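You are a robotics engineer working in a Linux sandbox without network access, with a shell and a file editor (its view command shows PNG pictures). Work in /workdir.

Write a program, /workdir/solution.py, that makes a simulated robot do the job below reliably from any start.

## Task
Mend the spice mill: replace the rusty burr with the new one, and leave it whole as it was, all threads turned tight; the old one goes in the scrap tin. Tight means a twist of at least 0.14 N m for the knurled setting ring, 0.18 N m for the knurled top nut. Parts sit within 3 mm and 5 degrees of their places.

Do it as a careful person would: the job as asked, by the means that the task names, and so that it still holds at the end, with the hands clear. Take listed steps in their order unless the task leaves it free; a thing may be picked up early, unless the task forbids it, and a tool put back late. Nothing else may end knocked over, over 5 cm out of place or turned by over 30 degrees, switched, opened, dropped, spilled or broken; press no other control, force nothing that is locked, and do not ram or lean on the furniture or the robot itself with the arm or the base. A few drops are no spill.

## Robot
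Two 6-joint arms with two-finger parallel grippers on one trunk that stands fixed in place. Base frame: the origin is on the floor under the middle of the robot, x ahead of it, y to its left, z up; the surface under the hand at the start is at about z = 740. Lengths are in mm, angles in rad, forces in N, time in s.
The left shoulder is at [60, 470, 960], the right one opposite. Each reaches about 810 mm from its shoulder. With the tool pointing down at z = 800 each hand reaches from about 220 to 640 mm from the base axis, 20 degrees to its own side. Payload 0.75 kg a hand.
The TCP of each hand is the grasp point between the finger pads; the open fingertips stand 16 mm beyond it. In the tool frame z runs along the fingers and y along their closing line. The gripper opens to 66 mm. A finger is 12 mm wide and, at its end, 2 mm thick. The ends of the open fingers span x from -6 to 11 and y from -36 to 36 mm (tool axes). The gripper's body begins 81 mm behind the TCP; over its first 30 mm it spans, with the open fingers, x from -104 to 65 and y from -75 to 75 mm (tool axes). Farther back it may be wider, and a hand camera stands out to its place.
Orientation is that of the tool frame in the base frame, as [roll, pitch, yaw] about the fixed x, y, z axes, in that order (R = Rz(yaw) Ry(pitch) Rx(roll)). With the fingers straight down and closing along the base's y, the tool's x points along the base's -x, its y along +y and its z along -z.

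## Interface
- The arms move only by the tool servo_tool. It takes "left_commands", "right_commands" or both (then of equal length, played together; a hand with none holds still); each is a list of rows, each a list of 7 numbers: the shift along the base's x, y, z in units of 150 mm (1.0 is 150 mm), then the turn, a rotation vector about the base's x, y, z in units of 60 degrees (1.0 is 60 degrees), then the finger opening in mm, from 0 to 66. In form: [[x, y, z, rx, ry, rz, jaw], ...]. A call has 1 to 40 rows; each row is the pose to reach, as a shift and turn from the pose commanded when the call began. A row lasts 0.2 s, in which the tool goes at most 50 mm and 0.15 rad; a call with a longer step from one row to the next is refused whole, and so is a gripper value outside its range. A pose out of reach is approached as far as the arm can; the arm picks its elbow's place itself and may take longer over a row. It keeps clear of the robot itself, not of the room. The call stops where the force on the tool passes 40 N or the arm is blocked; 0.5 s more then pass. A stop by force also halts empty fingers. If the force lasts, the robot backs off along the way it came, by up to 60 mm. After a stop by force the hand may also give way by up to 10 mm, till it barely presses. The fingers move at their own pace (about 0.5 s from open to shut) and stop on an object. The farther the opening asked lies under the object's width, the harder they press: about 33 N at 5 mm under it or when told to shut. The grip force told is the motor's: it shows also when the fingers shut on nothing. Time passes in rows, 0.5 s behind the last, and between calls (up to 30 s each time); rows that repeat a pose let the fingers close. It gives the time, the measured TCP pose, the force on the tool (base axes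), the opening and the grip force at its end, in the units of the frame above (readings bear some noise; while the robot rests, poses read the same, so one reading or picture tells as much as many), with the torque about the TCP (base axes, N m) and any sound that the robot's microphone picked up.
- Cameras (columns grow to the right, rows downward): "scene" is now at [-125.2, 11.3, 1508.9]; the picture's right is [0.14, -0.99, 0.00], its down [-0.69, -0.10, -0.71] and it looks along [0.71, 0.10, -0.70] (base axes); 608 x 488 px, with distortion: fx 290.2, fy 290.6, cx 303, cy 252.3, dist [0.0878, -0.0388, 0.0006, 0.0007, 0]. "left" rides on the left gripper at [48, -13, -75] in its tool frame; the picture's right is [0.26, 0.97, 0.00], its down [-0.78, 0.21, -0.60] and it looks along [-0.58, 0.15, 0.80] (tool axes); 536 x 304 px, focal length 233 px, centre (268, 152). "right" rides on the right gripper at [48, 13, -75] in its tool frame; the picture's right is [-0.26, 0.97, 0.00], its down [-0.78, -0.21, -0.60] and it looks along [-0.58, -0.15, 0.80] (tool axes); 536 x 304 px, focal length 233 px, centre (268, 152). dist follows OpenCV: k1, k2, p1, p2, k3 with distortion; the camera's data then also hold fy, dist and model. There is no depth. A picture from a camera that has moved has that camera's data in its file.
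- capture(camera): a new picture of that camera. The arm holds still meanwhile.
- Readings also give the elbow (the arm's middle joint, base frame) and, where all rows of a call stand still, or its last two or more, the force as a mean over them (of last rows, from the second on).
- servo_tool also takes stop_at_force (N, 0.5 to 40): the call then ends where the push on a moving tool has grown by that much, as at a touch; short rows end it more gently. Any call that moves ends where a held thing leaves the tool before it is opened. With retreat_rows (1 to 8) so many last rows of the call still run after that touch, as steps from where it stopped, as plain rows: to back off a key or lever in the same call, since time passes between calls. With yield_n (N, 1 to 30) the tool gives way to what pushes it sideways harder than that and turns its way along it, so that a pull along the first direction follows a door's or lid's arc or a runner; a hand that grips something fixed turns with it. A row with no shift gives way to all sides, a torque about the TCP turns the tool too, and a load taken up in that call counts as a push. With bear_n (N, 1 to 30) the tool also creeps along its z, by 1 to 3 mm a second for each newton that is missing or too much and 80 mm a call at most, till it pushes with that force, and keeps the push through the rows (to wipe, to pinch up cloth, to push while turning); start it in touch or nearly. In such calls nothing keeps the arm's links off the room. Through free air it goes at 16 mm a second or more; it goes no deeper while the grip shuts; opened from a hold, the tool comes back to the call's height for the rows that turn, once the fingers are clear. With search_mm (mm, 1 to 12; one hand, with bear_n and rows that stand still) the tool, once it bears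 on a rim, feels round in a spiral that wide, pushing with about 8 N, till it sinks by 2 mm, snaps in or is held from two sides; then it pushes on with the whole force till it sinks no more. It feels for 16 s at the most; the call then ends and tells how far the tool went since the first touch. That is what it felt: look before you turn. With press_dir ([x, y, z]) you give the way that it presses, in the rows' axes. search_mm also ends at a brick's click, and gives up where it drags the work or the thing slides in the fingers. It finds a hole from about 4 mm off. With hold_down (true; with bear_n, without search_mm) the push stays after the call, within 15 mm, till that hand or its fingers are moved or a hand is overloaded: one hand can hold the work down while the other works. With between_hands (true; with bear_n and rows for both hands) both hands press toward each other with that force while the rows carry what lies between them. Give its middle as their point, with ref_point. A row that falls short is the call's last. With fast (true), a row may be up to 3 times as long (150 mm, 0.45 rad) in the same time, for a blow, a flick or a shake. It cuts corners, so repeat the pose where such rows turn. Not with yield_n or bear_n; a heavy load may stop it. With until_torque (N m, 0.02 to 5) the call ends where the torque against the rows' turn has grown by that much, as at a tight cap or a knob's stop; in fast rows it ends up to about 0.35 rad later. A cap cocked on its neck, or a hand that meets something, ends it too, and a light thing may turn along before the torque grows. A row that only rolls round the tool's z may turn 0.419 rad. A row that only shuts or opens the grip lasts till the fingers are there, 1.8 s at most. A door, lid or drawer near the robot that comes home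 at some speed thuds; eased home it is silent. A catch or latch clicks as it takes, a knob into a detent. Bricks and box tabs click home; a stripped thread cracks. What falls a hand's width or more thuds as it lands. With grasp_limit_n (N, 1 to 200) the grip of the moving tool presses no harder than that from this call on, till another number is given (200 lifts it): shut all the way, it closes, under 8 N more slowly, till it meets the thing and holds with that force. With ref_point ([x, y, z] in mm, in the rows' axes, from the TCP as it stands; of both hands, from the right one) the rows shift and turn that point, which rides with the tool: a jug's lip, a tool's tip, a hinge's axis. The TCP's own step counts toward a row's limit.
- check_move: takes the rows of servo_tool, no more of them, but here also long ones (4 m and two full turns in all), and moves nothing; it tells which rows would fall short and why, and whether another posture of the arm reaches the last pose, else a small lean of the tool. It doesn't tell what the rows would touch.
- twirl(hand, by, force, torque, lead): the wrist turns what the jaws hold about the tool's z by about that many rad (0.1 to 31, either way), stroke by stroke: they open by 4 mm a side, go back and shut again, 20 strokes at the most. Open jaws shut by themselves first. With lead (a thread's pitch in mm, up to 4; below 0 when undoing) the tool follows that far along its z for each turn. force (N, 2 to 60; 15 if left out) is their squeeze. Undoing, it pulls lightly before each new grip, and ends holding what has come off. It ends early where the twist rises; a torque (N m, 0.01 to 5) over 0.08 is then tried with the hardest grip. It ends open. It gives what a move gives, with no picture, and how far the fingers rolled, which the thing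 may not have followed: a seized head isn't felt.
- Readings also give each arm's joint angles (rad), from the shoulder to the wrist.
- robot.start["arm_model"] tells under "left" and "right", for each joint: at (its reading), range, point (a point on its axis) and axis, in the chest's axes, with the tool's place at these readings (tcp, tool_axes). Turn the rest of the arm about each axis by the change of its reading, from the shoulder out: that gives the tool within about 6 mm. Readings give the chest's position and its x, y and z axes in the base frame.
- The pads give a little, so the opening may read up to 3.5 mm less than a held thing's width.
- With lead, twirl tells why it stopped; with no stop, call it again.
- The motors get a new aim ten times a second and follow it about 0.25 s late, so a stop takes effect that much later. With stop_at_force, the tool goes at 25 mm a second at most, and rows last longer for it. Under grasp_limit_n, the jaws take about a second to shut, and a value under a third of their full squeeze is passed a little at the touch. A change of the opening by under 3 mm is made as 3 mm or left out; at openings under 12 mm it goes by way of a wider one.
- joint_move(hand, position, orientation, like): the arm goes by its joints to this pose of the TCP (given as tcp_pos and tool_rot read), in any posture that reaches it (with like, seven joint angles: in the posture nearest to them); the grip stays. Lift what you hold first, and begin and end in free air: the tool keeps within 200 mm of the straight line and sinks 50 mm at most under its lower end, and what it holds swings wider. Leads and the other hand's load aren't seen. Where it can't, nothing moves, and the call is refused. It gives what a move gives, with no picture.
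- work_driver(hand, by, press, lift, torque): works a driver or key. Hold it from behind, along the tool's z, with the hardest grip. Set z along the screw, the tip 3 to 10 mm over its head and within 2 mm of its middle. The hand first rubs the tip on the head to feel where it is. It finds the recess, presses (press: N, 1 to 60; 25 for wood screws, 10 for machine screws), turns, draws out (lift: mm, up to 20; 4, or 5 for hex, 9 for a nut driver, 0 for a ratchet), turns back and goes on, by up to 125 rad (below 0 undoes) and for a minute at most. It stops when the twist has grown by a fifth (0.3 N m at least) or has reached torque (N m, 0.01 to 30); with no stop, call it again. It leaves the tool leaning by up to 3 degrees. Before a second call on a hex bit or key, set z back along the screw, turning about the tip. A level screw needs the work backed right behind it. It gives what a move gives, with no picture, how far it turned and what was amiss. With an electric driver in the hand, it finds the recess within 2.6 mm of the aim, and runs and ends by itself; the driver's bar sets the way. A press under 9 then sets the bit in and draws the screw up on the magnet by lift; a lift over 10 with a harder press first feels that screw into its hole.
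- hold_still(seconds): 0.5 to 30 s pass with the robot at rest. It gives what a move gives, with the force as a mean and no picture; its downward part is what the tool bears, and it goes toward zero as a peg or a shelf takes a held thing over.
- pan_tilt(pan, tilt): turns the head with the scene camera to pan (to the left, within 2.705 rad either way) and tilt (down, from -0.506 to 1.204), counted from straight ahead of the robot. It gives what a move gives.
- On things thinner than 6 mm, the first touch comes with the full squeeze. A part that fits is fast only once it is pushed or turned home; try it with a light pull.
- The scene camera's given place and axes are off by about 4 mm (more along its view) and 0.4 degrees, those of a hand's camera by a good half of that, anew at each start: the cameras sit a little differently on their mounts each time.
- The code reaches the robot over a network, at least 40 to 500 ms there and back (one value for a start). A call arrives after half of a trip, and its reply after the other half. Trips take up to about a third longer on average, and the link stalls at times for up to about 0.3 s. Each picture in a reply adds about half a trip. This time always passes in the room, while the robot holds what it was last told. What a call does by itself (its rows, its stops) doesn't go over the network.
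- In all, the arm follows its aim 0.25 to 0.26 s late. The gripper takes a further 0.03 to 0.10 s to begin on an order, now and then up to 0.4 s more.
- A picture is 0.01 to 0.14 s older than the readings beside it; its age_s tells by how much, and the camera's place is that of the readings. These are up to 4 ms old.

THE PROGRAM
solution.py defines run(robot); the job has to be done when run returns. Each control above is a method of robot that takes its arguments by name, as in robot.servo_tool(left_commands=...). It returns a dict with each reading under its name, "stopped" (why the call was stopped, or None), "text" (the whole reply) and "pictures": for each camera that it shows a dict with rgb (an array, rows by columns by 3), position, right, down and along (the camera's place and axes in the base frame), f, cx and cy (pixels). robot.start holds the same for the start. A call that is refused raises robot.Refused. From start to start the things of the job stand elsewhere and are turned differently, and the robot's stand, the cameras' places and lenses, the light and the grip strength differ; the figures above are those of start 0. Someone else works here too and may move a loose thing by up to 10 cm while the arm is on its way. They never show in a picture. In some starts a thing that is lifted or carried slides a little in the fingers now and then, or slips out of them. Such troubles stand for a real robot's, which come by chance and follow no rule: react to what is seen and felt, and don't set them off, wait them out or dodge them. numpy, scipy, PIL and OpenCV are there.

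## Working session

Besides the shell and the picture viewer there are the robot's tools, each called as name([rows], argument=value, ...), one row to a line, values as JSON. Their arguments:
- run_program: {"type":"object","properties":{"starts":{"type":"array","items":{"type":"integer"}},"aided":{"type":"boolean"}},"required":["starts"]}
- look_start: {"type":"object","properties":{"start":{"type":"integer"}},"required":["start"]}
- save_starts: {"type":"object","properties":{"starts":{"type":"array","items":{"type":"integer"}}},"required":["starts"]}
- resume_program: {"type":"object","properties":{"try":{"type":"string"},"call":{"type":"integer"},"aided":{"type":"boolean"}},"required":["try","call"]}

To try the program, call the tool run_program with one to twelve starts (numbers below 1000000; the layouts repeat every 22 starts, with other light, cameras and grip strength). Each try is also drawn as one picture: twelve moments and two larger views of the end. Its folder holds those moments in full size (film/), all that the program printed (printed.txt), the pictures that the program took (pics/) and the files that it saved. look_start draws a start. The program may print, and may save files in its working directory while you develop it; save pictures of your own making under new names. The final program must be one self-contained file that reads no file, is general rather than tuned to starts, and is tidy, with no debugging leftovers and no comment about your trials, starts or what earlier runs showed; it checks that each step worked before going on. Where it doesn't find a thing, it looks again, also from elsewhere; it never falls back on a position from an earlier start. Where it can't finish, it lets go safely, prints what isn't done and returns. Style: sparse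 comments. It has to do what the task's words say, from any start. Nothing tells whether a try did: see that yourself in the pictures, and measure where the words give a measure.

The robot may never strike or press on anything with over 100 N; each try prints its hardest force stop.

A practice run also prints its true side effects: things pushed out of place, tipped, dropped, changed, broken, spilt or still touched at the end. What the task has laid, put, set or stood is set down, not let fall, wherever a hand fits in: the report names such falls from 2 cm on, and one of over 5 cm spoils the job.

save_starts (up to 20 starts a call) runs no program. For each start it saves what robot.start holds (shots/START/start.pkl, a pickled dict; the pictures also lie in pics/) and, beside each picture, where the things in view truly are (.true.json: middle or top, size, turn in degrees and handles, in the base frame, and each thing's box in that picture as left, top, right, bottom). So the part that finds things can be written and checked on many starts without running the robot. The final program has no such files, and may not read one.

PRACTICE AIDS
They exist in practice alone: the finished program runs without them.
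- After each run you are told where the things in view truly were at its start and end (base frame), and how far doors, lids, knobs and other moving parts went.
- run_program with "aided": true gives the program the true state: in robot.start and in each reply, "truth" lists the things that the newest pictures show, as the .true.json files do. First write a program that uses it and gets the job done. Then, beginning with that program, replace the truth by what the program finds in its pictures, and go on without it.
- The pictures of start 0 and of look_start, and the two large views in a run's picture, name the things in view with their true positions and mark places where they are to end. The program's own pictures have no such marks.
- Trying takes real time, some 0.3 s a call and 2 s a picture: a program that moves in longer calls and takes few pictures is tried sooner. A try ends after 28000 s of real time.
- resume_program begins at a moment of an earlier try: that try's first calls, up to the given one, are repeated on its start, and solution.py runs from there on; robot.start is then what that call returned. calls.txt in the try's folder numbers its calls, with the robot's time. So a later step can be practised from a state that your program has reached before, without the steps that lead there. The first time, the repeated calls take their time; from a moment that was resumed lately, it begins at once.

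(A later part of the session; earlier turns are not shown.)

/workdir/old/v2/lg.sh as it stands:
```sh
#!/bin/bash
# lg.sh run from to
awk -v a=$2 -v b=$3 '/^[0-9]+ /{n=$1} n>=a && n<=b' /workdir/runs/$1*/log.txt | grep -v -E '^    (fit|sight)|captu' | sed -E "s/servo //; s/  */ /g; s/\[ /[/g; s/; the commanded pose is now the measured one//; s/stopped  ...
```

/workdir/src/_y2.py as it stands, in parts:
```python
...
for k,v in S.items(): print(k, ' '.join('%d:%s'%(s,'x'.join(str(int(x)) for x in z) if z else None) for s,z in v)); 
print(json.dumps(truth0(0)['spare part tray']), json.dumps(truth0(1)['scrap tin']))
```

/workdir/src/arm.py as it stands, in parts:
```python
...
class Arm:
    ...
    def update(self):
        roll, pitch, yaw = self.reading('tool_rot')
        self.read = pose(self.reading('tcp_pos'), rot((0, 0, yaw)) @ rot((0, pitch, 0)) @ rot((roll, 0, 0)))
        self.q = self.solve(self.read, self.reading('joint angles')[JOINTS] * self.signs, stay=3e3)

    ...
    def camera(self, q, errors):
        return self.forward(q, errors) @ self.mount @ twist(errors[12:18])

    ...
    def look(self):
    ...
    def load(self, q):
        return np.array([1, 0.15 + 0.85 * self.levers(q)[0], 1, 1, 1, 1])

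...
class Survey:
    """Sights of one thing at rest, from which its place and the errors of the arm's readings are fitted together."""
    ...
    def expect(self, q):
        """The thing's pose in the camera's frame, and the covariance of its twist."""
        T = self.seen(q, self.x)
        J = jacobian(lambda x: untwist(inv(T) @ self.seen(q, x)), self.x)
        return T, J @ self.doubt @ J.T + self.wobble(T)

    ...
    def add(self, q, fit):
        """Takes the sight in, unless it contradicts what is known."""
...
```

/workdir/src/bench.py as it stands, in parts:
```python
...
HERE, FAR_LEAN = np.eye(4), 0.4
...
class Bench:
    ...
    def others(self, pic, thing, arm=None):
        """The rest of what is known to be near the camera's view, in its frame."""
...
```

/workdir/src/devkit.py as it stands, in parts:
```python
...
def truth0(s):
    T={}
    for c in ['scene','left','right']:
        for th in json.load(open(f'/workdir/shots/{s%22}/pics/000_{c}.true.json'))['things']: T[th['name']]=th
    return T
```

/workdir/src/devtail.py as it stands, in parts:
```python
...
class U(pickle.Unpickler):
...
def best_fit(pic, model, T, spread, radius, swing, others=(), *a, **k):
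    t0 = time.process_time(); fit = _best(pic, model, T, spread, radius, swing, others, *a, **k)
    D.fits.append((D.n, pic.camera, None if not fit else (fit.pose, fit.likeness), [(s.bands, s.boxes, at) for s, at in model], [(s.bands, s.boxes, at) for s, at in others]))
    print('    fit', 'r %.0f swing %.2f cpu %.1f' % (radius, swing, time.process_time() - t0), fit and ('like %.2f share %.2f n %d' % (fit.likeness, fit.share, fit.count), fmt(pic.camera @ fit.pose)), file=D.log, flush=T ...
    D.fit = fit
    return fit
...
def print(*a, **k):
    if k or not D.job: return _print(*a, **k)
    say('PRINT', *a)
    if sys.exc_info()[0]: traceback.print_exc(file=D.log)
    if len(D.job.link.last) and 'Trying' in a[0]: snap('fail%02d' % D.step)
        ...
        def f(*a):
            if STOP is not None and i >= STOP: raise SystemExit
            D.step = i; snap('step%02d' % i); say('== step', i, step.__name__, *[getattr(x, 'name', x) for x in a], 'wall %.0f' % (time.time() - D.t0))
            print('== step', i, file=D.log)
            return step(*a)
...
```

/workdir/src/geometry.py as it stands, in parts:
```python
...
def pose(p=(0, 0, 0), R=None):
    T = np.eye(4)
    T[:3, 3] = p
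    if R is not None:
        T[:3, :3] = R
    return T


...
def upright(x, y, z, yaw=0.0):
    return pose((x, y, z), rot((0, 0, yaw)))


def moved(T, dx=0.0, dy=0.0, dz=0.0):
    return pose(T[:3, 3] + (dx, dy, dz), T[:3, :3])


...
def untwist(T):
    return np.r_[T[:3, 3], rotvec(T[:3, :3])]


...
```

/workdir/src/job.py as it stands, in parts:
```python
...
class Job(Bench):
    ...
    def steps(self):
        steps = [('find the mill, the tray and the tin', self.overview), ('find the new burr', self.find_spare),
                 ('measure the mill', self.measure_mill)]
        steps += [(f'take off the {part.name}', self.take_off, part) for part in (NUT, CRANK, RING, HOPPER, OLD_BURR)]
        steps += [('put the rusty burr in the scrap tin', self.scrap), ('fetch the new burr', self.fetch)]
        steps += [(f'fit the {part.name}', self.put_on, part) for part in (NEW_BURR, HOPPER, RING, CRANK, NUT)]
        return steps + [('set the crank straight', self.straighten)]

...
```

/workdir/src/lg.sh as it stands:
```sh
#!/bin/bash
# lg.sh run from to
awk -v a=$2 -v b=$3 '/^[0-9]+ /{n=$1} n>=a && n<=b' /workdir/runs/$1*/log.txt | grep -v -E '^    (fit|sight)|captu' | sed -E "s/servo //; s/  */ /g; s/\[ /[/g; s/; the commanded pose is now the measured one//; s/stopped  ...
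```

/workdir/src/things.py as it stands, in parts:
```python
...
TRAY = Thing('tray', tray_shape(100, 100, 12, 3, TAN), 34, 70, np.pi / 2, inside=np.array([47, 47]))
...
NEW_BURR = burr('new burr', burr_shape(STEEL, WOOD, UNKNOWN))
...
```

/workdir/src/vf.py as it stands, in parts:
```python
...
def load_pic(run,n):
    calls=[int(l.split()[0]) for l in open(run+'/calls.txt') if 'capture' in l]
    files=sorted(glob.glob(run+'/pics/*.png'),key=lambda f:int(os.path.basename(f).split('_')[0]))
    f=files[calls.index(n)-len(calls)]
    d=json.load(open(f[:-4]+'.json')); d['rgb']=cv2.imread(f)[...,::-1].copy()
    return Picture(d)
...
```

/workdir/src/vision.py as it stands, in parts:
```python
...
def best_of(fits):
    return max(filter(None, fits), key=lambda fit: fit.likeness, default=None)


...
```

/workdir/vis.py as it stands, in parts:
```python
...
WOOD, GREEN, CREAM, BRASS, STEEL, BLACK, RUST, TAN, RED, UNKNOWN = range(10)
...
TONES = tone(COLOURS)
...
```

View /workdir/tmp/m.png

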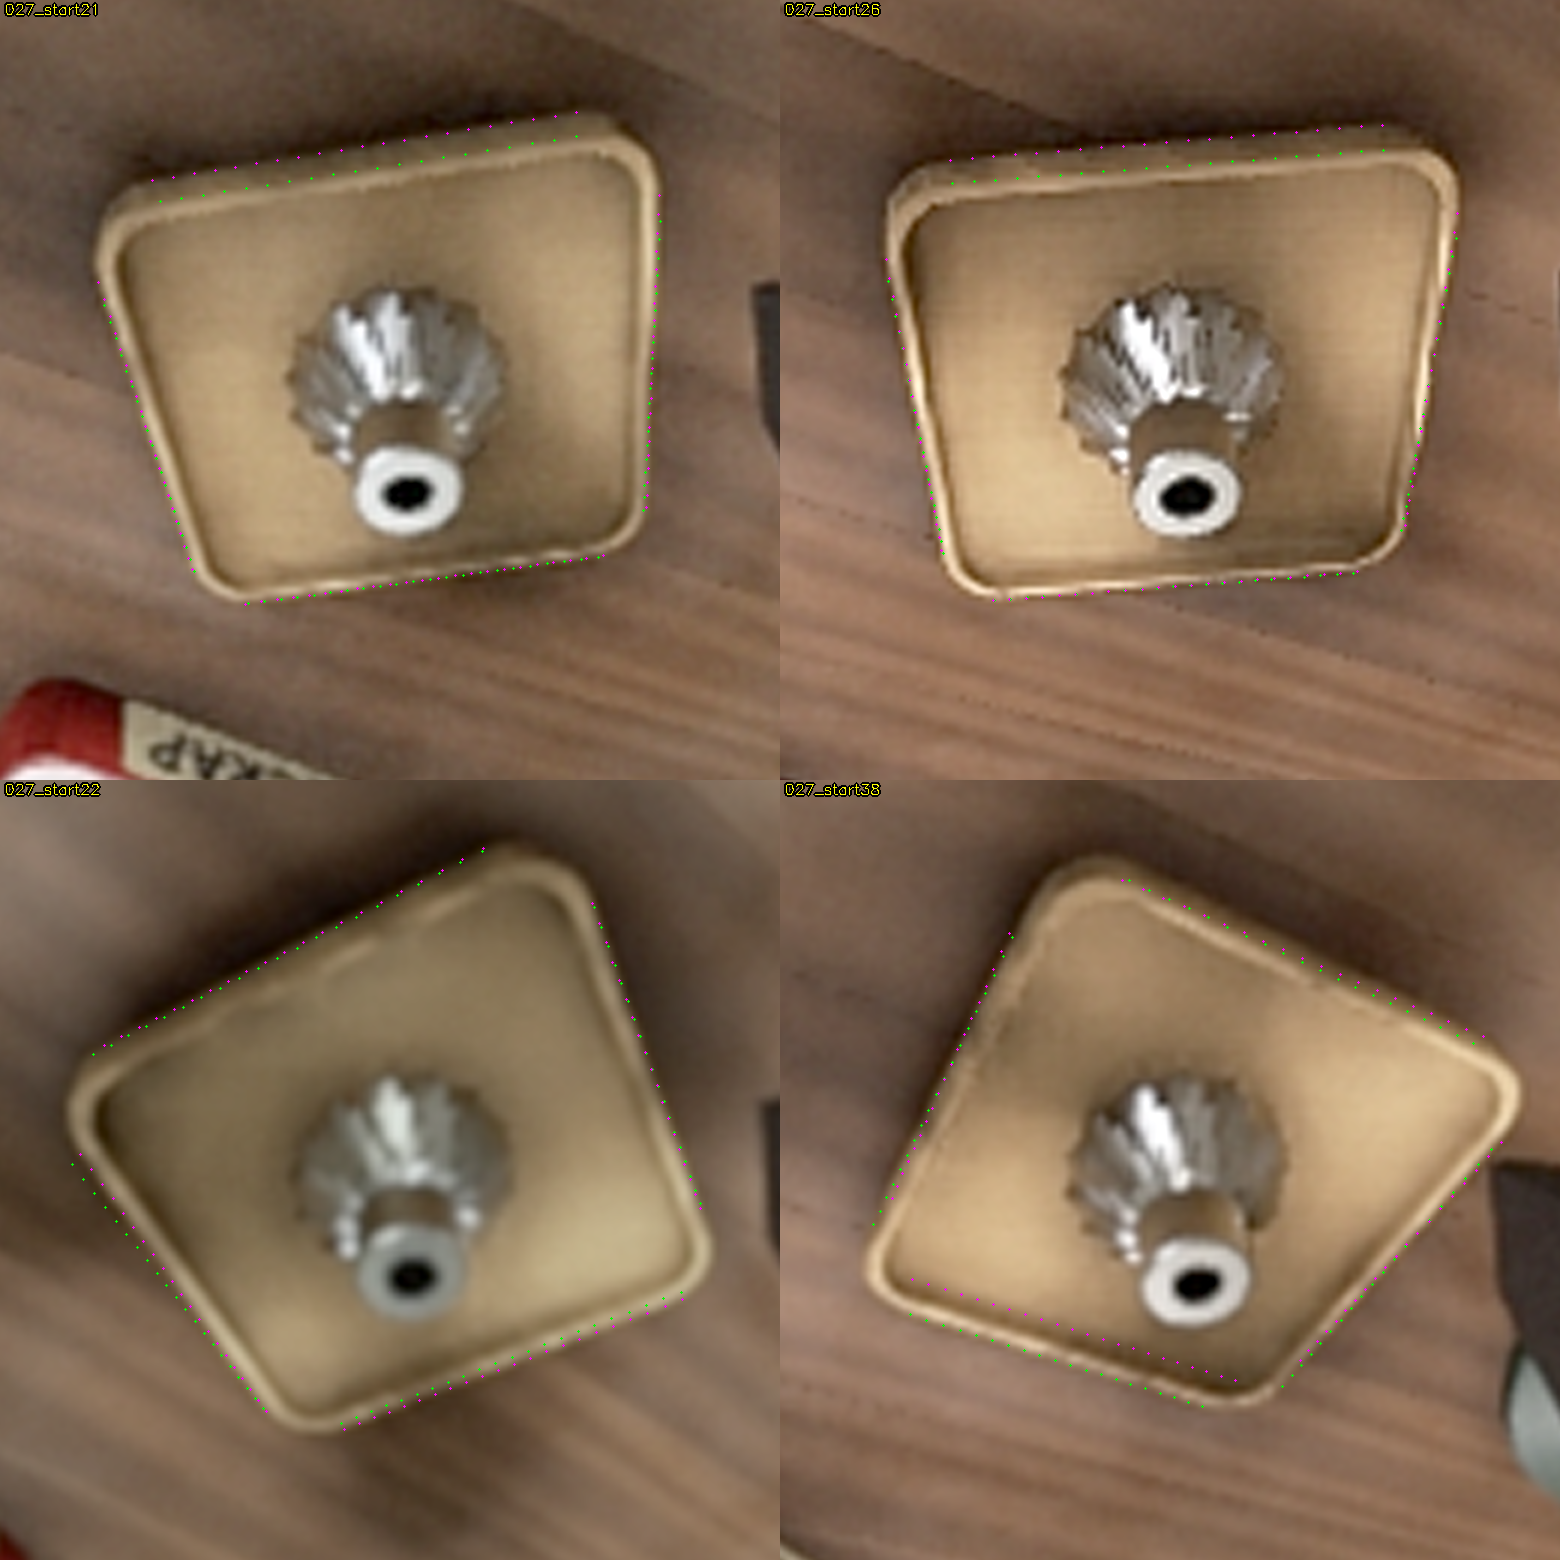

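```bash
cd /workdir/src; python - <<'E'
from devkit import *
print([tuple(np.subtract(truth0(s)['new burr']['centre'][:2],truth0(s)['spare part tray']['centre'][:2])) for s in range(22) if 'spare part tray' in truth0(s)])
E
cat > replay.py <<'E'
from vf import *
import job, bench, arm as armmod, things, vision, geometry, types
THINGS={t.name:t for t in vars(things).values() if isinstance(t,Thing)}
CL={}
for m in (geometry,vision,things,armmod,bench,job):
    CL.update({k:v for k,v in vars(m).items() if isinstance(v,type)})
class U(pickle.Unpickler):
    def persistent_load(s,k): return {'thing':THINGS.get(k[1]),'class':CL.get(k[1]),'robot':None}[k[0]]
def snap(run,tag,i=0): return U(open(sorted(glob.glob(run+'/snap_*_%s.pkl'%tag))[i],'rb')).load()
def relook(J,arm,run,n,moves):
    m=[m for m in moves if m['n']<n and m['side']==arm.side][-1]
    arm.q=m['q']; J.link.last[arm.side+'_opening']=66
    J.link.capture=lambda cam: load_pic(run,n)
    return arm.look()
E
cat > _y6.py <<'E'
from replay import *
from job import *
base=TONES[TAN].copy()
def go(run,con,withburr,depths):
    TONES[TAN]=base if con is None else TONES[WOOD]+con
    n0,J=snap(run,'step01'); moves=pickle.load(open(run+'/moves.pkl','rb')); arm=J.right
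    ns=[f[0] for f in pickle.load(open(run+'/fits.pkl','rb')) if f[0]>n0][:8]
    S=Survey(arm,J.places[TRAY],(6,6,.3,.001,.001,.15)); out=[]
    model=[(TRAY.shape,HERE)]+[(NEW_BURR.shape,upright(0,0,4))]*withburr
    for n in ns:
        pic=relook(J,arm,run,n,moves)
        T,spread=S.expect(pic.q); radius,swing=3*np.sqrt(np.diag(spread)[[0,5]])+(2,0); dz=np.sqrt(spread[2,2])
        fit=best_of(best_fit(pic,model,moved(pic.camera@T,dz=k*dz),4*spread,radius,min(swing,np.pi/4),J.others(pic,TRAY,arm)) for k in ((0,-.8,.8) if depths and dz>3 else (0,)))
        ok=fit.likeness>.4 and S.add(pic.q,fit); out.append('%d%s'%(100*fit.share,'' if ok else '!'))
    return '%s m%.0f z%.1f'%(' '.join(out),S.misfit,arm.errors[14])
for run in sorted(glob.glob('/workdir/runs/027_start*')):
    if 'start20' in run: continue
    t=[l for l in open(run+'/out.txt') if 'mount' in l][0].split('[')[1].split(']')[0].split()[2]
    print(run[-2:],'touch z',t,' | '.join(go(run,*a) for a in [(None,0,0),((.8,-.25,.06),0,1),((.8,-.25,.06),1,0),((.8,-.25,.06),1,1)]),flush=True)
E
time python _y6.py
```

```text
[(np.float64(0.0), np.float64(0.0)), (np.float64(0.0), np.float64(0.0)), (np.float64(0.0), np.float64(0.0)), (np.float64(0.0), np.float64(0.0)), (np.float64(0.0), np.float64(0.0)), (np.float64(0.0), np.float64(0.0)), (np.float64(0.0), np.float64(0.0)), (np.float64(0.0), np.float64(0.0)), (np.float64(0.0), np.float64(0.0)), (np.float64(0.0), np.float64(0.0)), (np.float64(0.0), np.float64(0.0)), (np.float64(0.0), np.float64(0.0)), (np.float64(0.0), np.float64(0.0)), (np.float64(0.0), np.float64(0.0)), (np.float64(0.0), np.float64(0.0)), (np.float64(0.0), np.float64(0.0)), (np.float64(0.0), np.float64(0.0)), (np.float64(0.0), np.float64(0.0)), (np.float64(0.0), np.float64(0.0)), (np.float64(0.0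), np.float64(0.0)), (np.float64(0.0), np.float64(0.0)), (np.float64(0.0), np.float64(0.0))]
19 touch z 4.6 97 100 100 100 98 96 100 100 m30 z3.5 | 97 100 100 100 98 93 100 100 m31 z3.4 | 80 80 95 95 78 83 96 86 m26 z3.4 | 80 80 95 95 76 83 96 86 m26 z3.4
21 touch z -2.08 100 94 97 100 96 100 100 100 m60 z1.1 | 100 95 96 100 96 100 100 100 m9 z0.4 | 79 76 93 98 83 93 98 89 m9 z0.2 | 79 77 93 98 83 93 98 88 m9 z0.2
22 touch z 11.42 97 66 49 60 11! 73 53 42 m127 z13.8 | 98 100 100 96 5! 95 98 100 m69 z1.4 | 66 82 88 92 8! 80 94 98 m81 z0.6 | 66 82 86 92 7! 80 94 97 m82 z0.6
23 touch z 0.07 97 100 100 100 94 92 97 96 m20 z-1.1 | 96 100 100 100 92 83 97 96 m20 z-1.1 | 82 93 89 93 72 70 90 84 m30 z-2.1 | 81 92 89 94 74 70 89 84 m30 z-2.1
24 touch z -3.07 98 100 100 100 100 94 100 99 m40 z-2.9 | 98 100 100 100 100 92 100 98 m40 z-2.9 | 94 92 94 97 84 84 96 95 m20 z-2.4 | 95 92 94 97 82 84 96 95 m20 z-2.5
25 touch z -2.82 98 88 100 100 96 98 100 100 m55 z-2.3 | 97 95 99 99 97 97 99 100 m60 z-2.8 | 77 80 98 96 79 87 96 90 m18 z-2.2 | 77 80 98 96 79 87 96 90 m18 z-2.2
26 touch z 2.16 100 98 99 100 100 96 100 100 m54 z2.6 | 100 100 98 100 100 100 100 100 m8 z2.3 | 88 84 98 98 92 97 98 92 m10 z2.2 | 88 84 98 98 92 97 98 92 m10 z2.2
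27 touch z 1.5 100 100 100 100 97 100 100 99 m41 z-0.1 | 100 100 100 100 100 100 100 99 m18 z1.6 | 90 82 95 96 84 88 93 94 m20 z1.3 | 90 82 95 96 84 88 93 94 m20 z1.3
28 touch z 2.78 100 98 100 96 100 99 100 100 m7 z2.6 | 100 97 100 95 100 99 100 100 m8 z2.6 | 89 84 98 95 86 97 99 94 m9 z2.6 | 88 84 98 95 86 97 99 94 m9 z2.7
29 touch z -3.01 98 99 100 98 99 100 98 100 m44 z-3.6 | 98 97 100 95 100 100 99 100 m14 z-2.2 | 87 81 98 96 92 94 94 97 m15 z-2.9 | 85 83 98 96 92 94 94 99 m17 z-3.2
38 touch z -2.69 93 90 100 96 100 100 100 97 m45 z-3.5 | 97 87 100 91 100 100 100 97 m45 z-3.6 | 74 71 96 93 81 86 98 94 m20 z-3.3 | 74 71 96 93 81 86 98 94 m20 z-3.3
real	3m19.404s
user	3m13.918s
sys	0m5.005s
```

```bash
cd /workdir/src; cat > _y7.py <<'E'
from replay import *
from job import *
TONES[TAN]=TONES[WOOD]+(.8,-.25,.06)
run='/workdir/runs/027_start22'
n0,J=snap(run,'step01'); moves=pickle.load(open(run+'/moves.pkl','rb')); arm=J.right
ns=[f[0] for f in pickle.load(open(run+'/fits.pkl','rb')) if f[0]>n0 and len(f[3][0][1])==9][:16]
S=Survey(arm,J.places[TRAY],(6,6,.3,.001,.001,.15))
model=[(TRAY.shape,HERE),(NEW_BURR.shape,upright(0,0,4))]
for n in ns:
    pic=relook(J,arm,run,n,moves)
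    T,spread=S.expect(pic.q)
    fit=best_fit(pic,model,pic.camera@T,4*spread+np.diag([15,15,10,.08,.08,.05])**2,40,.1,J.others(pic,TRAY,arm))
    d=untwist(fit.pose@inv(T)); m=S.misfit
    ok=S.add(pic.q,fit)
    print(n,'q',pic.q,'arm.q-pic.q',(arm.q-pic.q).round(3),'like %.2f'%fit.likeness,'cam err',d[:3].round(1),np.degrees(d[3:]).round(1),ok,'%.0f'%(S.misfit-m))
print(arm.errors[:6],np.degrees(arm.errors[6:12]),arm.errors[12:])
E
time python _y7.py; ./lg.sh 027_start22 15 22 150
```

```text
8 q [0.88 0.33 1.65 0.   0.87 0.01] arm.q-pic.q [ 0. -0.  0. -0. -0. -0.] like 0.72 cam err [32.3 22.2 -3.7] [ 3.1 -4.9  1.1] True 12
12 q [ 0.9   0.75  1.12 -0.03  1.09 -0.01] arm.q-pic.q [ 0. -0.  0. -0. -0. -0.] like 0.54 cam err [  0.1 -21.9  -0.3] [-3.6  1.3  0.7] True 34
14 q [ 0.93  1.04  0.58 -0.    1.5  -1.46] arm.q-pic.q [-0. -0.  0. -0.  0.  0.] like 0.68 cam err [-25.4  -6.6   7. ] [ 0.5 11.5  1.2] False 0
16 q [ 0.9   1.13  0.41 -0.01  1.5  -2.84] arm.q-pic.q [-0.   -0.    0.01  0.    0.    0.  ] like 0.35 cam err [ -3.4  -4.7 -19.4] [ 3.4  0.2 -5. ] True 33
19 q [ 0.96  0.54  1.62 -0.15  0.44 -1.22] arm.q-pic.q [-0. -0.  0. -0.  0. -0.] like 0.24 cam err [37.1 -8.6 18.4] [0.7 0.7 2.8] False 0
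22 q [0.84 0.53 1.65 0.   0.42 0.93] arm.q-pic.q [ 0.   -0.    0.01 -0.   -0.01 -0.  ] like 0.55 cam err [  8.1   4.9 -11.1] [ 3.8 -2.2 -1.2] True 100
24 q [ 0.88  1.13  0.44 -0.02  1.48  2.35] arm.q-pic.q [-0.   -0.    0.01  0.   -0.   -0.  ] like 0.92 cam err [22.5 -8.9  5.9] [-1.6 -4.3 -4.4] False 0
26 q [ 0.88  1.07  0.57 -0.03  1.45  1.05] arm.q-pic.q [ 0.   -0.    0.01  0.   -0.   -0.  ] like 0.91 cam err [  6.5 -24.9   4.1] [-6.6 -0.  -1.3] False 0
40 q [ 0.91  0.38  1.53 -0.04  0.99 -0.07] arm.q-pic.q [ 0. -0. -0. -0. -0. -0.] like 0.87 cam err [-22.5 -17.4  -1.9] [-4.  4.  3.] False 0
44 q [ 0.91  0.77  1.13 -0.03  1.04 -0.07] arm.q-pic.q [ 0. -0.  0. -0. -0. -0.] like 0.84 cam err [-13.6 -17.1   2.9] [-4.6  3.8  2.5] False 0
46 q [ 0.94  1.1   0.51 -0.02  1.47 -1.49] arm.q-pic.q [-0. -0.  0.  0.  0. -0.] like 0.57 cam err [-7.1  7.2 -4.2] [2.5 4.5 1.4] True 83
48 q [ 0.92  1.12  0.46 -0.02  1.44 -2.88] arm.q-pic.q [-0.   -0.    0.01  0.   -0.    0.  ] like 0.52 cam err [20.2 10.9 17.5] [ 3.5 -1.1 -2.4] False 0
51 q [ 0.98  0.54  1.65 -0.16  0.4  -1.26] arm.q-pic.q [ 0. -0.  0. -0.  0. -0.] like 0.72 cam err [-20.9  12.7   6. ] [1.3 3.5 4.3] False 0
54 q [ 0.87  0.53  1.68 -0.02  0.38  0.88] arm.q-pic.q [ 0.   -0.    0.01 -0.   -0.01 -0.  ] like 0.79 cam err [  2.3 -20.1  -9. ] [-7.  -1.4  1.1] False 0
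56 q [ 0.89  1.09  0.53 -0.02  1.41  2.33] arm.q-pic.q [ 0.   -0.01  0.01  0.   -0.   -0.  ] like 0.93 cam err [ 25.9 -10.6   9.9] [-2.7 -3.7 -3.6] False 0
58 q [ 0.89  1.06  0.61 -0.03  1.42  1.03] arm.q-pic.q [ 0.   -0.    0.01  0.   -0.   -0.  ] like 0.89 cam err [  7.8 -24.6   3.4] [-5.9  0.1 -0.8] False 0
[ 0.32  1.16 -6.35  0.03  0.02  0.  ] [ 1.46 -2.67  1.17 -0.73  1.45 -0.35] [ 5.4  -3.35 13.05 -0.01 -0.   -0.    0.05  0.03]
15 32.0 r 13 p [444.3 3.3 832.7] j6 -2.84 F [-4. -4.7 0.1] Tz 0.07 o 65.9
17 34.0 r 5 p [449. 6.4 874.4] j6 -1.24 F [-5.2 -6.7 4.5] Tz -0.03 o 65.9
18 36.0 r 6 p [386.1 -36.3 837.3] j6 -1.22 F [2.1 3. -1.3] Tz 0.0 o 65.9
 * #19 36s NOT sighted tray like -0.02
20 38.3 r 6 p [384.4 -38.5 835.5] j6 0.90 F [0.9 2.4 -0.4] Tz -0.04 o 65.9
21 39.7 r 4 p [422.9 -73.5 833.7] j6 0.93 F [1.3 1.4 -1.4] Tz 0.02 o 65.9
real	0m9.653s
user	0m9.555s
sys	0m0.319s
```

```bash
cd /workdir/src; wc -l *.py; cat geometry.py vision.py
```

```text
   19 _m1.py
    9 _m2.py
   10 _m3.py
   24 _m4.py
   12 _r.py
   19 _slips.py
    9 _smoke.py
    6 _t1.py
   25 _t2.py
   10 _t3.py
   58 _t4.py
   14 _t5.py
   19 _t6.py
   22 _t7.py
   14 _t8.py
   17 _t9.py
   11 _v.py
    8 _v2.py
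   12 _y1.py
    8 _y2.py
   24 _y3.py
   25 _y4.py
    8 _y5.py
   19 _y6.py
   16 _y7.py
  332 arm.py
  157 bench.py
   19 build.py
   28 devkit.py
  133 devtail.py
   92 geometry.py
  373 job.py
   14 replay.py
   12 test_scene.py
   94 things.py
   21 vf.py
  235 vision.py
    7 vp.py
 1935 total
"""Mends the spice mill: the left arm strips and rebuilds it, the right arm brings and removes the burrs."""
from contextlib import suppress
from dataclasses import dataclass

import cv2
import numpy as np
from numpy.linalg import inv, norm
from scipy.linalg import block_diag

TABLE = 740


class Trouble(Exception):
    """A step did not work."""


def rot(v):
    return cv2.Rodrigues(np.asarray(v, float))[0]


def rotvec(R):
    s = np.array([R[2, 1] - R[1, 2], R[0, 2] - R[2, 0], R[1, 0] - R[0, 1]]) / 2
    angle = np.arctan2(norm(s), (np.trace(R) - 1) / 2)
    if angle > 3:
        return cv2.Rodrigues(R)[0].ravel()
    return s * (angle / norm(s) if angle > 1e-9 else 1)


def pose(p=(0, 0, 0), R=None):
    T = np.eye(4)
    T[:3, 3] = p
    if R is not None:
        T[:3, :3] = R
    return T


def framed(position, axes):
    u, _, v = np.linalg.svd(np.transpose(axes))
    return pose(position, u @ v)


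def upright(x, y, z, yaw=0.0):
    return pose((x, y, z), rot((0, 0, yaw)))


def moved(T, dx=0.0, dy=0.0, dz=0.0):
    return pose(T[:3, 3] + (dx, dy, dz), T[:3, :3])


def turned(T, v, about):
    return pose(about) @ pose(R=rot(v)) @ pose(-np.asarray(about)) @ T


def twist(v):
    return pose(v[:3], rot(v[3:]))


def untwist(T):
    return np.r_[T[:3, 3], rotvec(T[:3, :3])]


def gap(T, goal):
    return np.r_[goal[:3, 3] - T[:3, 3], rotvec(goal[:3, :3] @ T[:3, :3].T)]


def apart(A, B):
    return norm(A[:2, 3] - B[:2, 3])


def apply(T, X):
    return np.asarray(X) @ T[:3, :3].T + T[:3, 3]


def unit(v):
    return v / np.maximum(norm(v, axis=-1, keepdims=True), 1e-9)


def wrap(angle, period=2 * np.pi):
    return (angle + period / 2) % period - period / 2


def yaw_of(T):
    return np.arctan2(T[1, 0], T[0, 0])


def tilt_of(T):
    return np.arccos(np.clip(T[2, 2], -1, 1))


def jacobian(f, x, step=1e-4):
    base = f(x)
    return np.transpose([f(x + step * e) - base for e in np.eye(len(x))]) / step
from geometry import *


def tone(rgb):
    """Log brightness and two log colour ratios, whose steps hardly depend on the light."""
    f = np.log(np.asarray(rgb, np.float32) + 20)
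    return f @ np.float32([[.3, 2.5, 0], [.5, -2.5, 1.5], [.2, 0, -1.5]])


WOOD, GREEN, CREAM, BRASS, STEEL, BLACK, RUST, TAN, RED, SLATE, UNKNOWN = range(11)
TONES = tone([(115, 78, 58), (36, 54, 43), (165, 155, 135), (130, 100, 40), (150, 148, 143),
              (16, 15, 15), (68, 36, 28), (185, 155, 105), (160, 35, 32), (36, 35, 35), (0, 0, 0)]) * (0.85, 0.5, 0.55)


class Shape:
    """Turned profiles, as x offset and points (r, z, material from there on), and boxes."""

    def __init__(self, profiles=(), boxes=()):
        bands = [(*a[:2], *b[:2], x, a[2]) for x, points in profiles for a, b in zip(points, points[1:])]
        self.bands = np.array(bands, float).reshape(-1, 6)
        self.boxes = np.array(boxes, float).reshape(-1, 7)

    def cast(self, eye, rays):
        depths, materials = [np.full((1, len(rays)), np.inf)], [[UNKNOWN]]
        with np.errstate(all='ignore'):
            r0, z0, r1, z1, x, m = self.bands.T[:, :, None]
            dr, dz, ox, oy = r1 - r0, z1 - z0, eye[0] - x, eye[1]
            u, v, w = rays.T
            k0, k1 = r0 * dz + dr * (eye[2] - z0), dr * w
            a = dz ** 2 * (u * u + v * v) - k1 ** 2
            b = dz ** 2 * (ox * u + oy * v) - k0 * k1
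            c = dz ** 2 * (ox * ox + oy * oy) - k0 ** 2
            root = np.sqrt(np.where(dz == 0, 0, b * b - a * c))
            for t in ((-b - root) / a, (-b + root) / a):
                r, z = np.hypot(ox + t * u, oy + t * v) - r0, eye[2] + t * w - z0
                along, off = r * dr + z * dz, r * dz - z * dr
                hit = (along >= 0) & (along <= dr ** 2 + dz ** 2) & (abs(off) < 1e-3) & (t > 0)
                depths.append(np.where(hit, t, np.inf))
                materials.append(m[:, 0])
            lo = (self.boxes[:, None, 0:6:2] - eye) / rays
            hi = (self.boxes[:, None, 1:6:2] - eye) / rays
            near, far = np.minimum(lo, hi).max(2), np.maximum(lo, hi).min(2)
            depths.append(np.where((near < far) & (near > 0), near, np.inf))
            materials.append(self.boxes[:, 6])
        depths = np.vstack(depths)
        return depths.min(0), np.concatenate(materials)[depths.argmin(0)].astype(int)

    def edges(self, eye, step):
        """Points and tangents of all creases, and of the silhouette as seen from eye."""
        points, tangents = [], []

        def line(a, b):
            n = int(norm(b - a) / step + 0.6)
            points.append(a + (np.arange(n)[:, None] + 0.5) / max(n, 1) * (b - a))
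            tangents.append(np.tile(unit(b - a), (n, 1)))

        for r, z, x in sorted({(r, z, b[4]) for b in self.bands for r, z in (b[:2], b[2:4]) if r > 0}):
            t = np.linspace(0, 2 * np.pi, int(2 * np.pi * r / step) + 4, endpoint=False)
            points.append(np.c_[x + r * np.cos(t), r * np.sin(t), z + 0 * t])
            tangents.append(np.c_[-np.sin(t), np.cos(t), 0 * t])
        for r0, z0, r1, z1, x, _ in self.bands[self.bands[:, 1] != self.bands[:, 3]]:
            c = (r0 + (r1 - r0) * (eye[2] - z0) / (z1 - z0)) / max(np.hypot(eye[0] - x, eye[1]), 1e-6)
            if abs(c) < 1:
                for t in np.arctan2(eye[1], eye[0] - x) + np.arccos(c) * np.array([-1, 1]):
                    line(*(np.array([x + r * np.cos(t), r * np.sin(t), z]) for r, z in ((r0, z0), (r1, z1))))
        for box in self.boxes:
            corners = np.array([(x, y, z) for x in box[0:2] for y in box[2:4] for z in box[4:6]])
            for i, bit in np.ndindex(8, 3):
                if not i >> bit & 1:
                    line(corners[i], corners[i | 1 << bit])
        return np.vstack(points), np.vstack(tangents)


def placed(model, T):
    """A model is a list of shapes with their poses."""
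    return [(shape, T @ at) for shape, at in model]


class Picture:
    def __init__(self, data):
        self.rgb, self.f, self.centre = data['rgb'], data['f'], np.array([data['cx'], data['cy']])
        self.size = np.array(self.rgb.shape[1::-1])
        self.camera = framed(data['position'], [data['right'], data['down'], data['along']])
        self.hidden = np.zeros(self.rgb.shape[:2], np.uint8)
        if 'dist' in data:
            lens, ideal = (np.array([[self.f, 0, data['cx']], [0, fy, data['cy']], [0, 0, 1]])
                           for fy in (data.get('fy', self.f), self.f))
            self.rgb = cv2.undistort(self.rgb, lens, np.array(data['dist']), None, ideal)
        self.tones = tone(cv2.GaussianBlur(self.rgb.astype(np.float32), (0, 0), 0.7))

    def project(self, X):
        return X[..., :2] / np.maximum(X[..., 2:], 1) * self.f + self.centre

    def rays(self, uv):
        return unit(np.c_[(uv - self.centre) / self.f, np.ones(len(uv))])

    def sample(self, uv):
        return cv2.remap(self.tones, np.float32(uv), None, cv2.INTER_LINEAR, borderMode=cv2.BORDER_REPLICATE)

    def clear(self, uv):
        ij = np.clip(np.round(uv), 0, self.size - 1).astype(int)
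        return np.all((uv > 2) & (uv < self.size - 3), -1) & (self.hidden[ij[..., 1], ij[..., 0]] == 0)


def cast(things, rays):
    depth, material = np.full(len(rays), np.inf), np.full(len(rays), WOOD)
    for shape, T in things:
        d, m = shape.cast(inv(T)[:3, 3], rays @ T[:3, :3])
        material = np.where(d < depth, m, material)
        depth = np.minimum(d, depth)
    return depth, material


def outline(pic, model, T, others, spacing=3, masked=True):
    """Visible points of the model (at T in the camera's frame) where two materials meet in the picture."""
    step = max(1.0, norm(apply(T, model[-1][1][:3, 3])) * spacing / pic.f)
    edges = [(at, *shape.edges(inv(T @ at)[:3, 3], step)) for shape, at in model]
    X = np.vstack([apply(at, points) for at, points, _ in edges])
    ahead = np.vstack([apply(at, points + 0.1 * tangents) for at, points, tangents in edges])
    uv = pic.project(apply(T, X))
    normal = unit(pic.project(apply(T, ahead)) - uv)[:, ::-1] * (1, -1)
    keep = (apply(T, X)[:, 2] > 20) & (pic.clear(uv) if masked else True)
    things = placed(model, T) + list(others)
    X, uv, normal = X[keep], uv[keep], normal[keep]
    (da, a), (db, b) = (cast(things, pic.rays(uv + side * normal)) for side in (-0.15, 0.15))
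    keep = (a != b) & (a != UNKNOWN) & (b != UNKNOWN) & (np.minimum(da, db) > norm(apply(T, X), axis=1) - 5)
    X, uv, normal, a, b = X[keep], uv[keep], normal[keep], a[keep], b[keep]
    far_a, far_b = (cast(things, pic.rays(uv + side * normal))[1] for side in (-1.5, 1.5))
    keep = (a == far_a) & (b == far_b) & (norm(TONES[b] - TONES[a], axis=1) > 0.25)
    return X[keep], uv[keep], normal[keep], TONES[b[keep]] - TONES[a[keep]]


def find_edges(pic, uv, normal, contrast, reach):
    """Offsets along the normals to the best steps of the expected kind, and which of them are real."""
    s = np.arange(-reach - 1.5, reach + 2, 0.5)
    probe = uv[:, None] + s[:, None] * normal[:, None]
    profile = np.einsum('nsc,nc->ns', pic.sample(probe), unit(contrast))
    slope = (profile[:, 4:] - profile[:, :-4]) / norm(contrast, axis=1)[:, None]
    s = s[2:-2]
    peak = (slope[:, 1:-1] >= slope[:, :-2]) & (slope[:, 1:-1] > slope[:, 2:]) & pic.clear(probe[:, 3:-3])
    score = np.where(peak, np.minimum(slope[:, 1:-1], 0.6), 0) * np.exp(-0.7 * (s[1:-1] / reach) ** 2)
    i, k = np.arange(len(uv)), score.argmax(1) + 1
    left, top, right = slope[i, k - 1], slope[i, k], slope[i, k + 1]
    shift = s[k] + 0.25 * (right - left) / np.maximum(2 * top - left - right, 1e-6)
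    return shift, (score.max(1) > 0) & (top > 0.12)


def likeness(step, contrast):
    """How well steps of tone match the expected ones, from about -0.3 to 1."""
    size = norm(contrast, axis=-1)
    along = (step * contrast).sum(-1) / size ** 2
    astray = norm(step - along[..., None] * contrast, axis=-1) / size
    return np.clip(2 * along - astray, -0.3, 1)


@dataclass
class Fit:
    pose: np.ndarray
    info: np.ndarray
    count: int
    share: float
    likeness: float


def refine(pic, model, T, spread, others=(), reaches=(6, 4, 3, 2)):
    """Fits the model's pose to the picture's edges; spread is the covariance of a twist of T."""
    x, prior = np.zeros(6), inv(spread)
    for reach in reaches:
        now = T @ twist(x)
        X, uv, normal, contrast = outline(pic, model, now, others)
        if len(X) < 10:
            return None
        shift, real = find_edges(pic, uv, normal, contrast, reach)
        Y = apply(now, X)
        pull = np.c_[normal, -(normal * Y[:, :2]).sum(1) / Y[:, 2]] * pic.f / Y[:, 2:] @ now[:3, :3]
        J, step = np.c_[pull, np.cross(X, pull)], np.zeros(6)
        for scale in (reach, reach / 2, reach / 3, reach / 4):
            weight = real / (1 + ((shift - J @ step) / max(scale, 0.8)) ** 2) ** 2
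            info = J.T @ (weight[:, None] * J)
            step = np.linalg.solve(info + prior, J.T @ (weight * shift) - prior @ x)
        x = untwist(twist(x) @ twist(step))
    sides = pic.sample(uv[:, None] + ((J @ step)[:, None] + (-1.5, 1.5))[..., None] * normal[:, None])
    share = np.mean(real & (abs(shift - J @ step) < 1.2))
    return Fit(T @ twist(x), info, len(X), share, likeness(sides[:, 1] - sides[:, 0], contrast).mean())


def scan(pic, model, T, radius, yaws=(0,), others=()):
    """The best few poses of the model within radius of T, shifted and turned on the table (base frame)."""
    view = inv(pic.camera)
    distance = norm(T[:3, 3] - pic.camera[:3, 3])
    step, tile = 2.2 * distance / pic.f, min(0.4 * distance, 2 * radius)
    count = int(np.ceil(2 * radius / tile - 0.01))
    centres, inner = (np.arange(count) - (count - 1) / 2) * tile, np.arange(-tile / 2, tile / 2 + step / 2, step)
    shifts = np.array([(dx, dy, 0) for dx in inner for dy in inner])
    found = []
    for cx, cy, yaw in ((cx, cy, yaw) for cx in centres for cy in centres for yaw in yaws):
        centre = turned(moved(T, cx, cy), (0, 0, yaw), T[:3, 3] + (cx, cy, 0))
        X, _, normal, contrast = outline(pic, model, view @ centre, others, masked=False)
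        if len(X) < 10:
            continue
        some = np.linspace(0, len(X) - 1, min(len(X), 150)).astype(int)
        uv = pic.project(apply(view, apply(centre, X[some]) + shifts[:, None]))
        scores = likeness(pic.sample(uv + 1.8 * normal[some]) - pic.sample(uv - 1.8 * normal[some]), contrast[some])
        clear = pic.clear(uv)
        scores = (scores * clear).sum(1) / (clear.sum(1) + 0.25 * len(some))
        found.append((scores.max(), moved(centre, *shifts[scores.argmax()])))
    return [T for _, T in sorted(found, key=lambda entry: -entry[0])[:3]]


def best_of(fits):
    return max(filter(None, fits), key=lambda fit: fit.likeness, default=None)


def best_fit(pic, model, T, spread, radius, swing, others=(), reaches=(6, 4, 3, 2)):
    """Searches within radius of T (base frame) and turned by up to swing; the turn is then searched again on the spot."""
    def yaws(step):
        return np.linspace(-swing, swing, 2 * int(swing / step + 0.6) + 1) * (swing > 0.4 * step)

    fit = best_of(refine(pic, model, inv(pic.camera) @ start, spread, others, reaches)
                  for start in scan(pic, model, T, radius, yaws(0.3), others))
    if fit and swing > 0.1:
        spot = fit.pose @ upright(0, 0, 0, yaw_of(T) - yaw_of(pic.camera @ fit.pose))
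        other = best_of(refine(pic, model, spot @ upright(0, 0, 0, yaw), spread, others, (3,)) for yaw in yaws(0.08))
        fit = best_of((fit, other and refine(pic, model, other.pose, spread, others, reaches)))
    return fit


def bare_table(pic, cell=5):
    """Points of the table in front of the robot, and how far each is from anything that is not bare wood."""
    x, y = np.meshgrid(np.arange(270, 800, cell), np.arange(-400, 700, cell))
    points = np.dstack([x, y, TABLE + 0 * x]).astype(float)
    uv = pic.project(apply(inv(pic.camera), points))
    odd = (pic.sample(uv) - np.median(pic.sample(uv), (0, 1))) * (0.35, 1, 1)
    bare = cv2.medianBlur(np.uint8((norm(odd, axis=-1) < 0.3) & pic.clear(uv)), 3)
    return points.reshape(-1, 3), cell * cv2.distanceTransform(bare, cv2.DIST_L2, 5).ravel()
```

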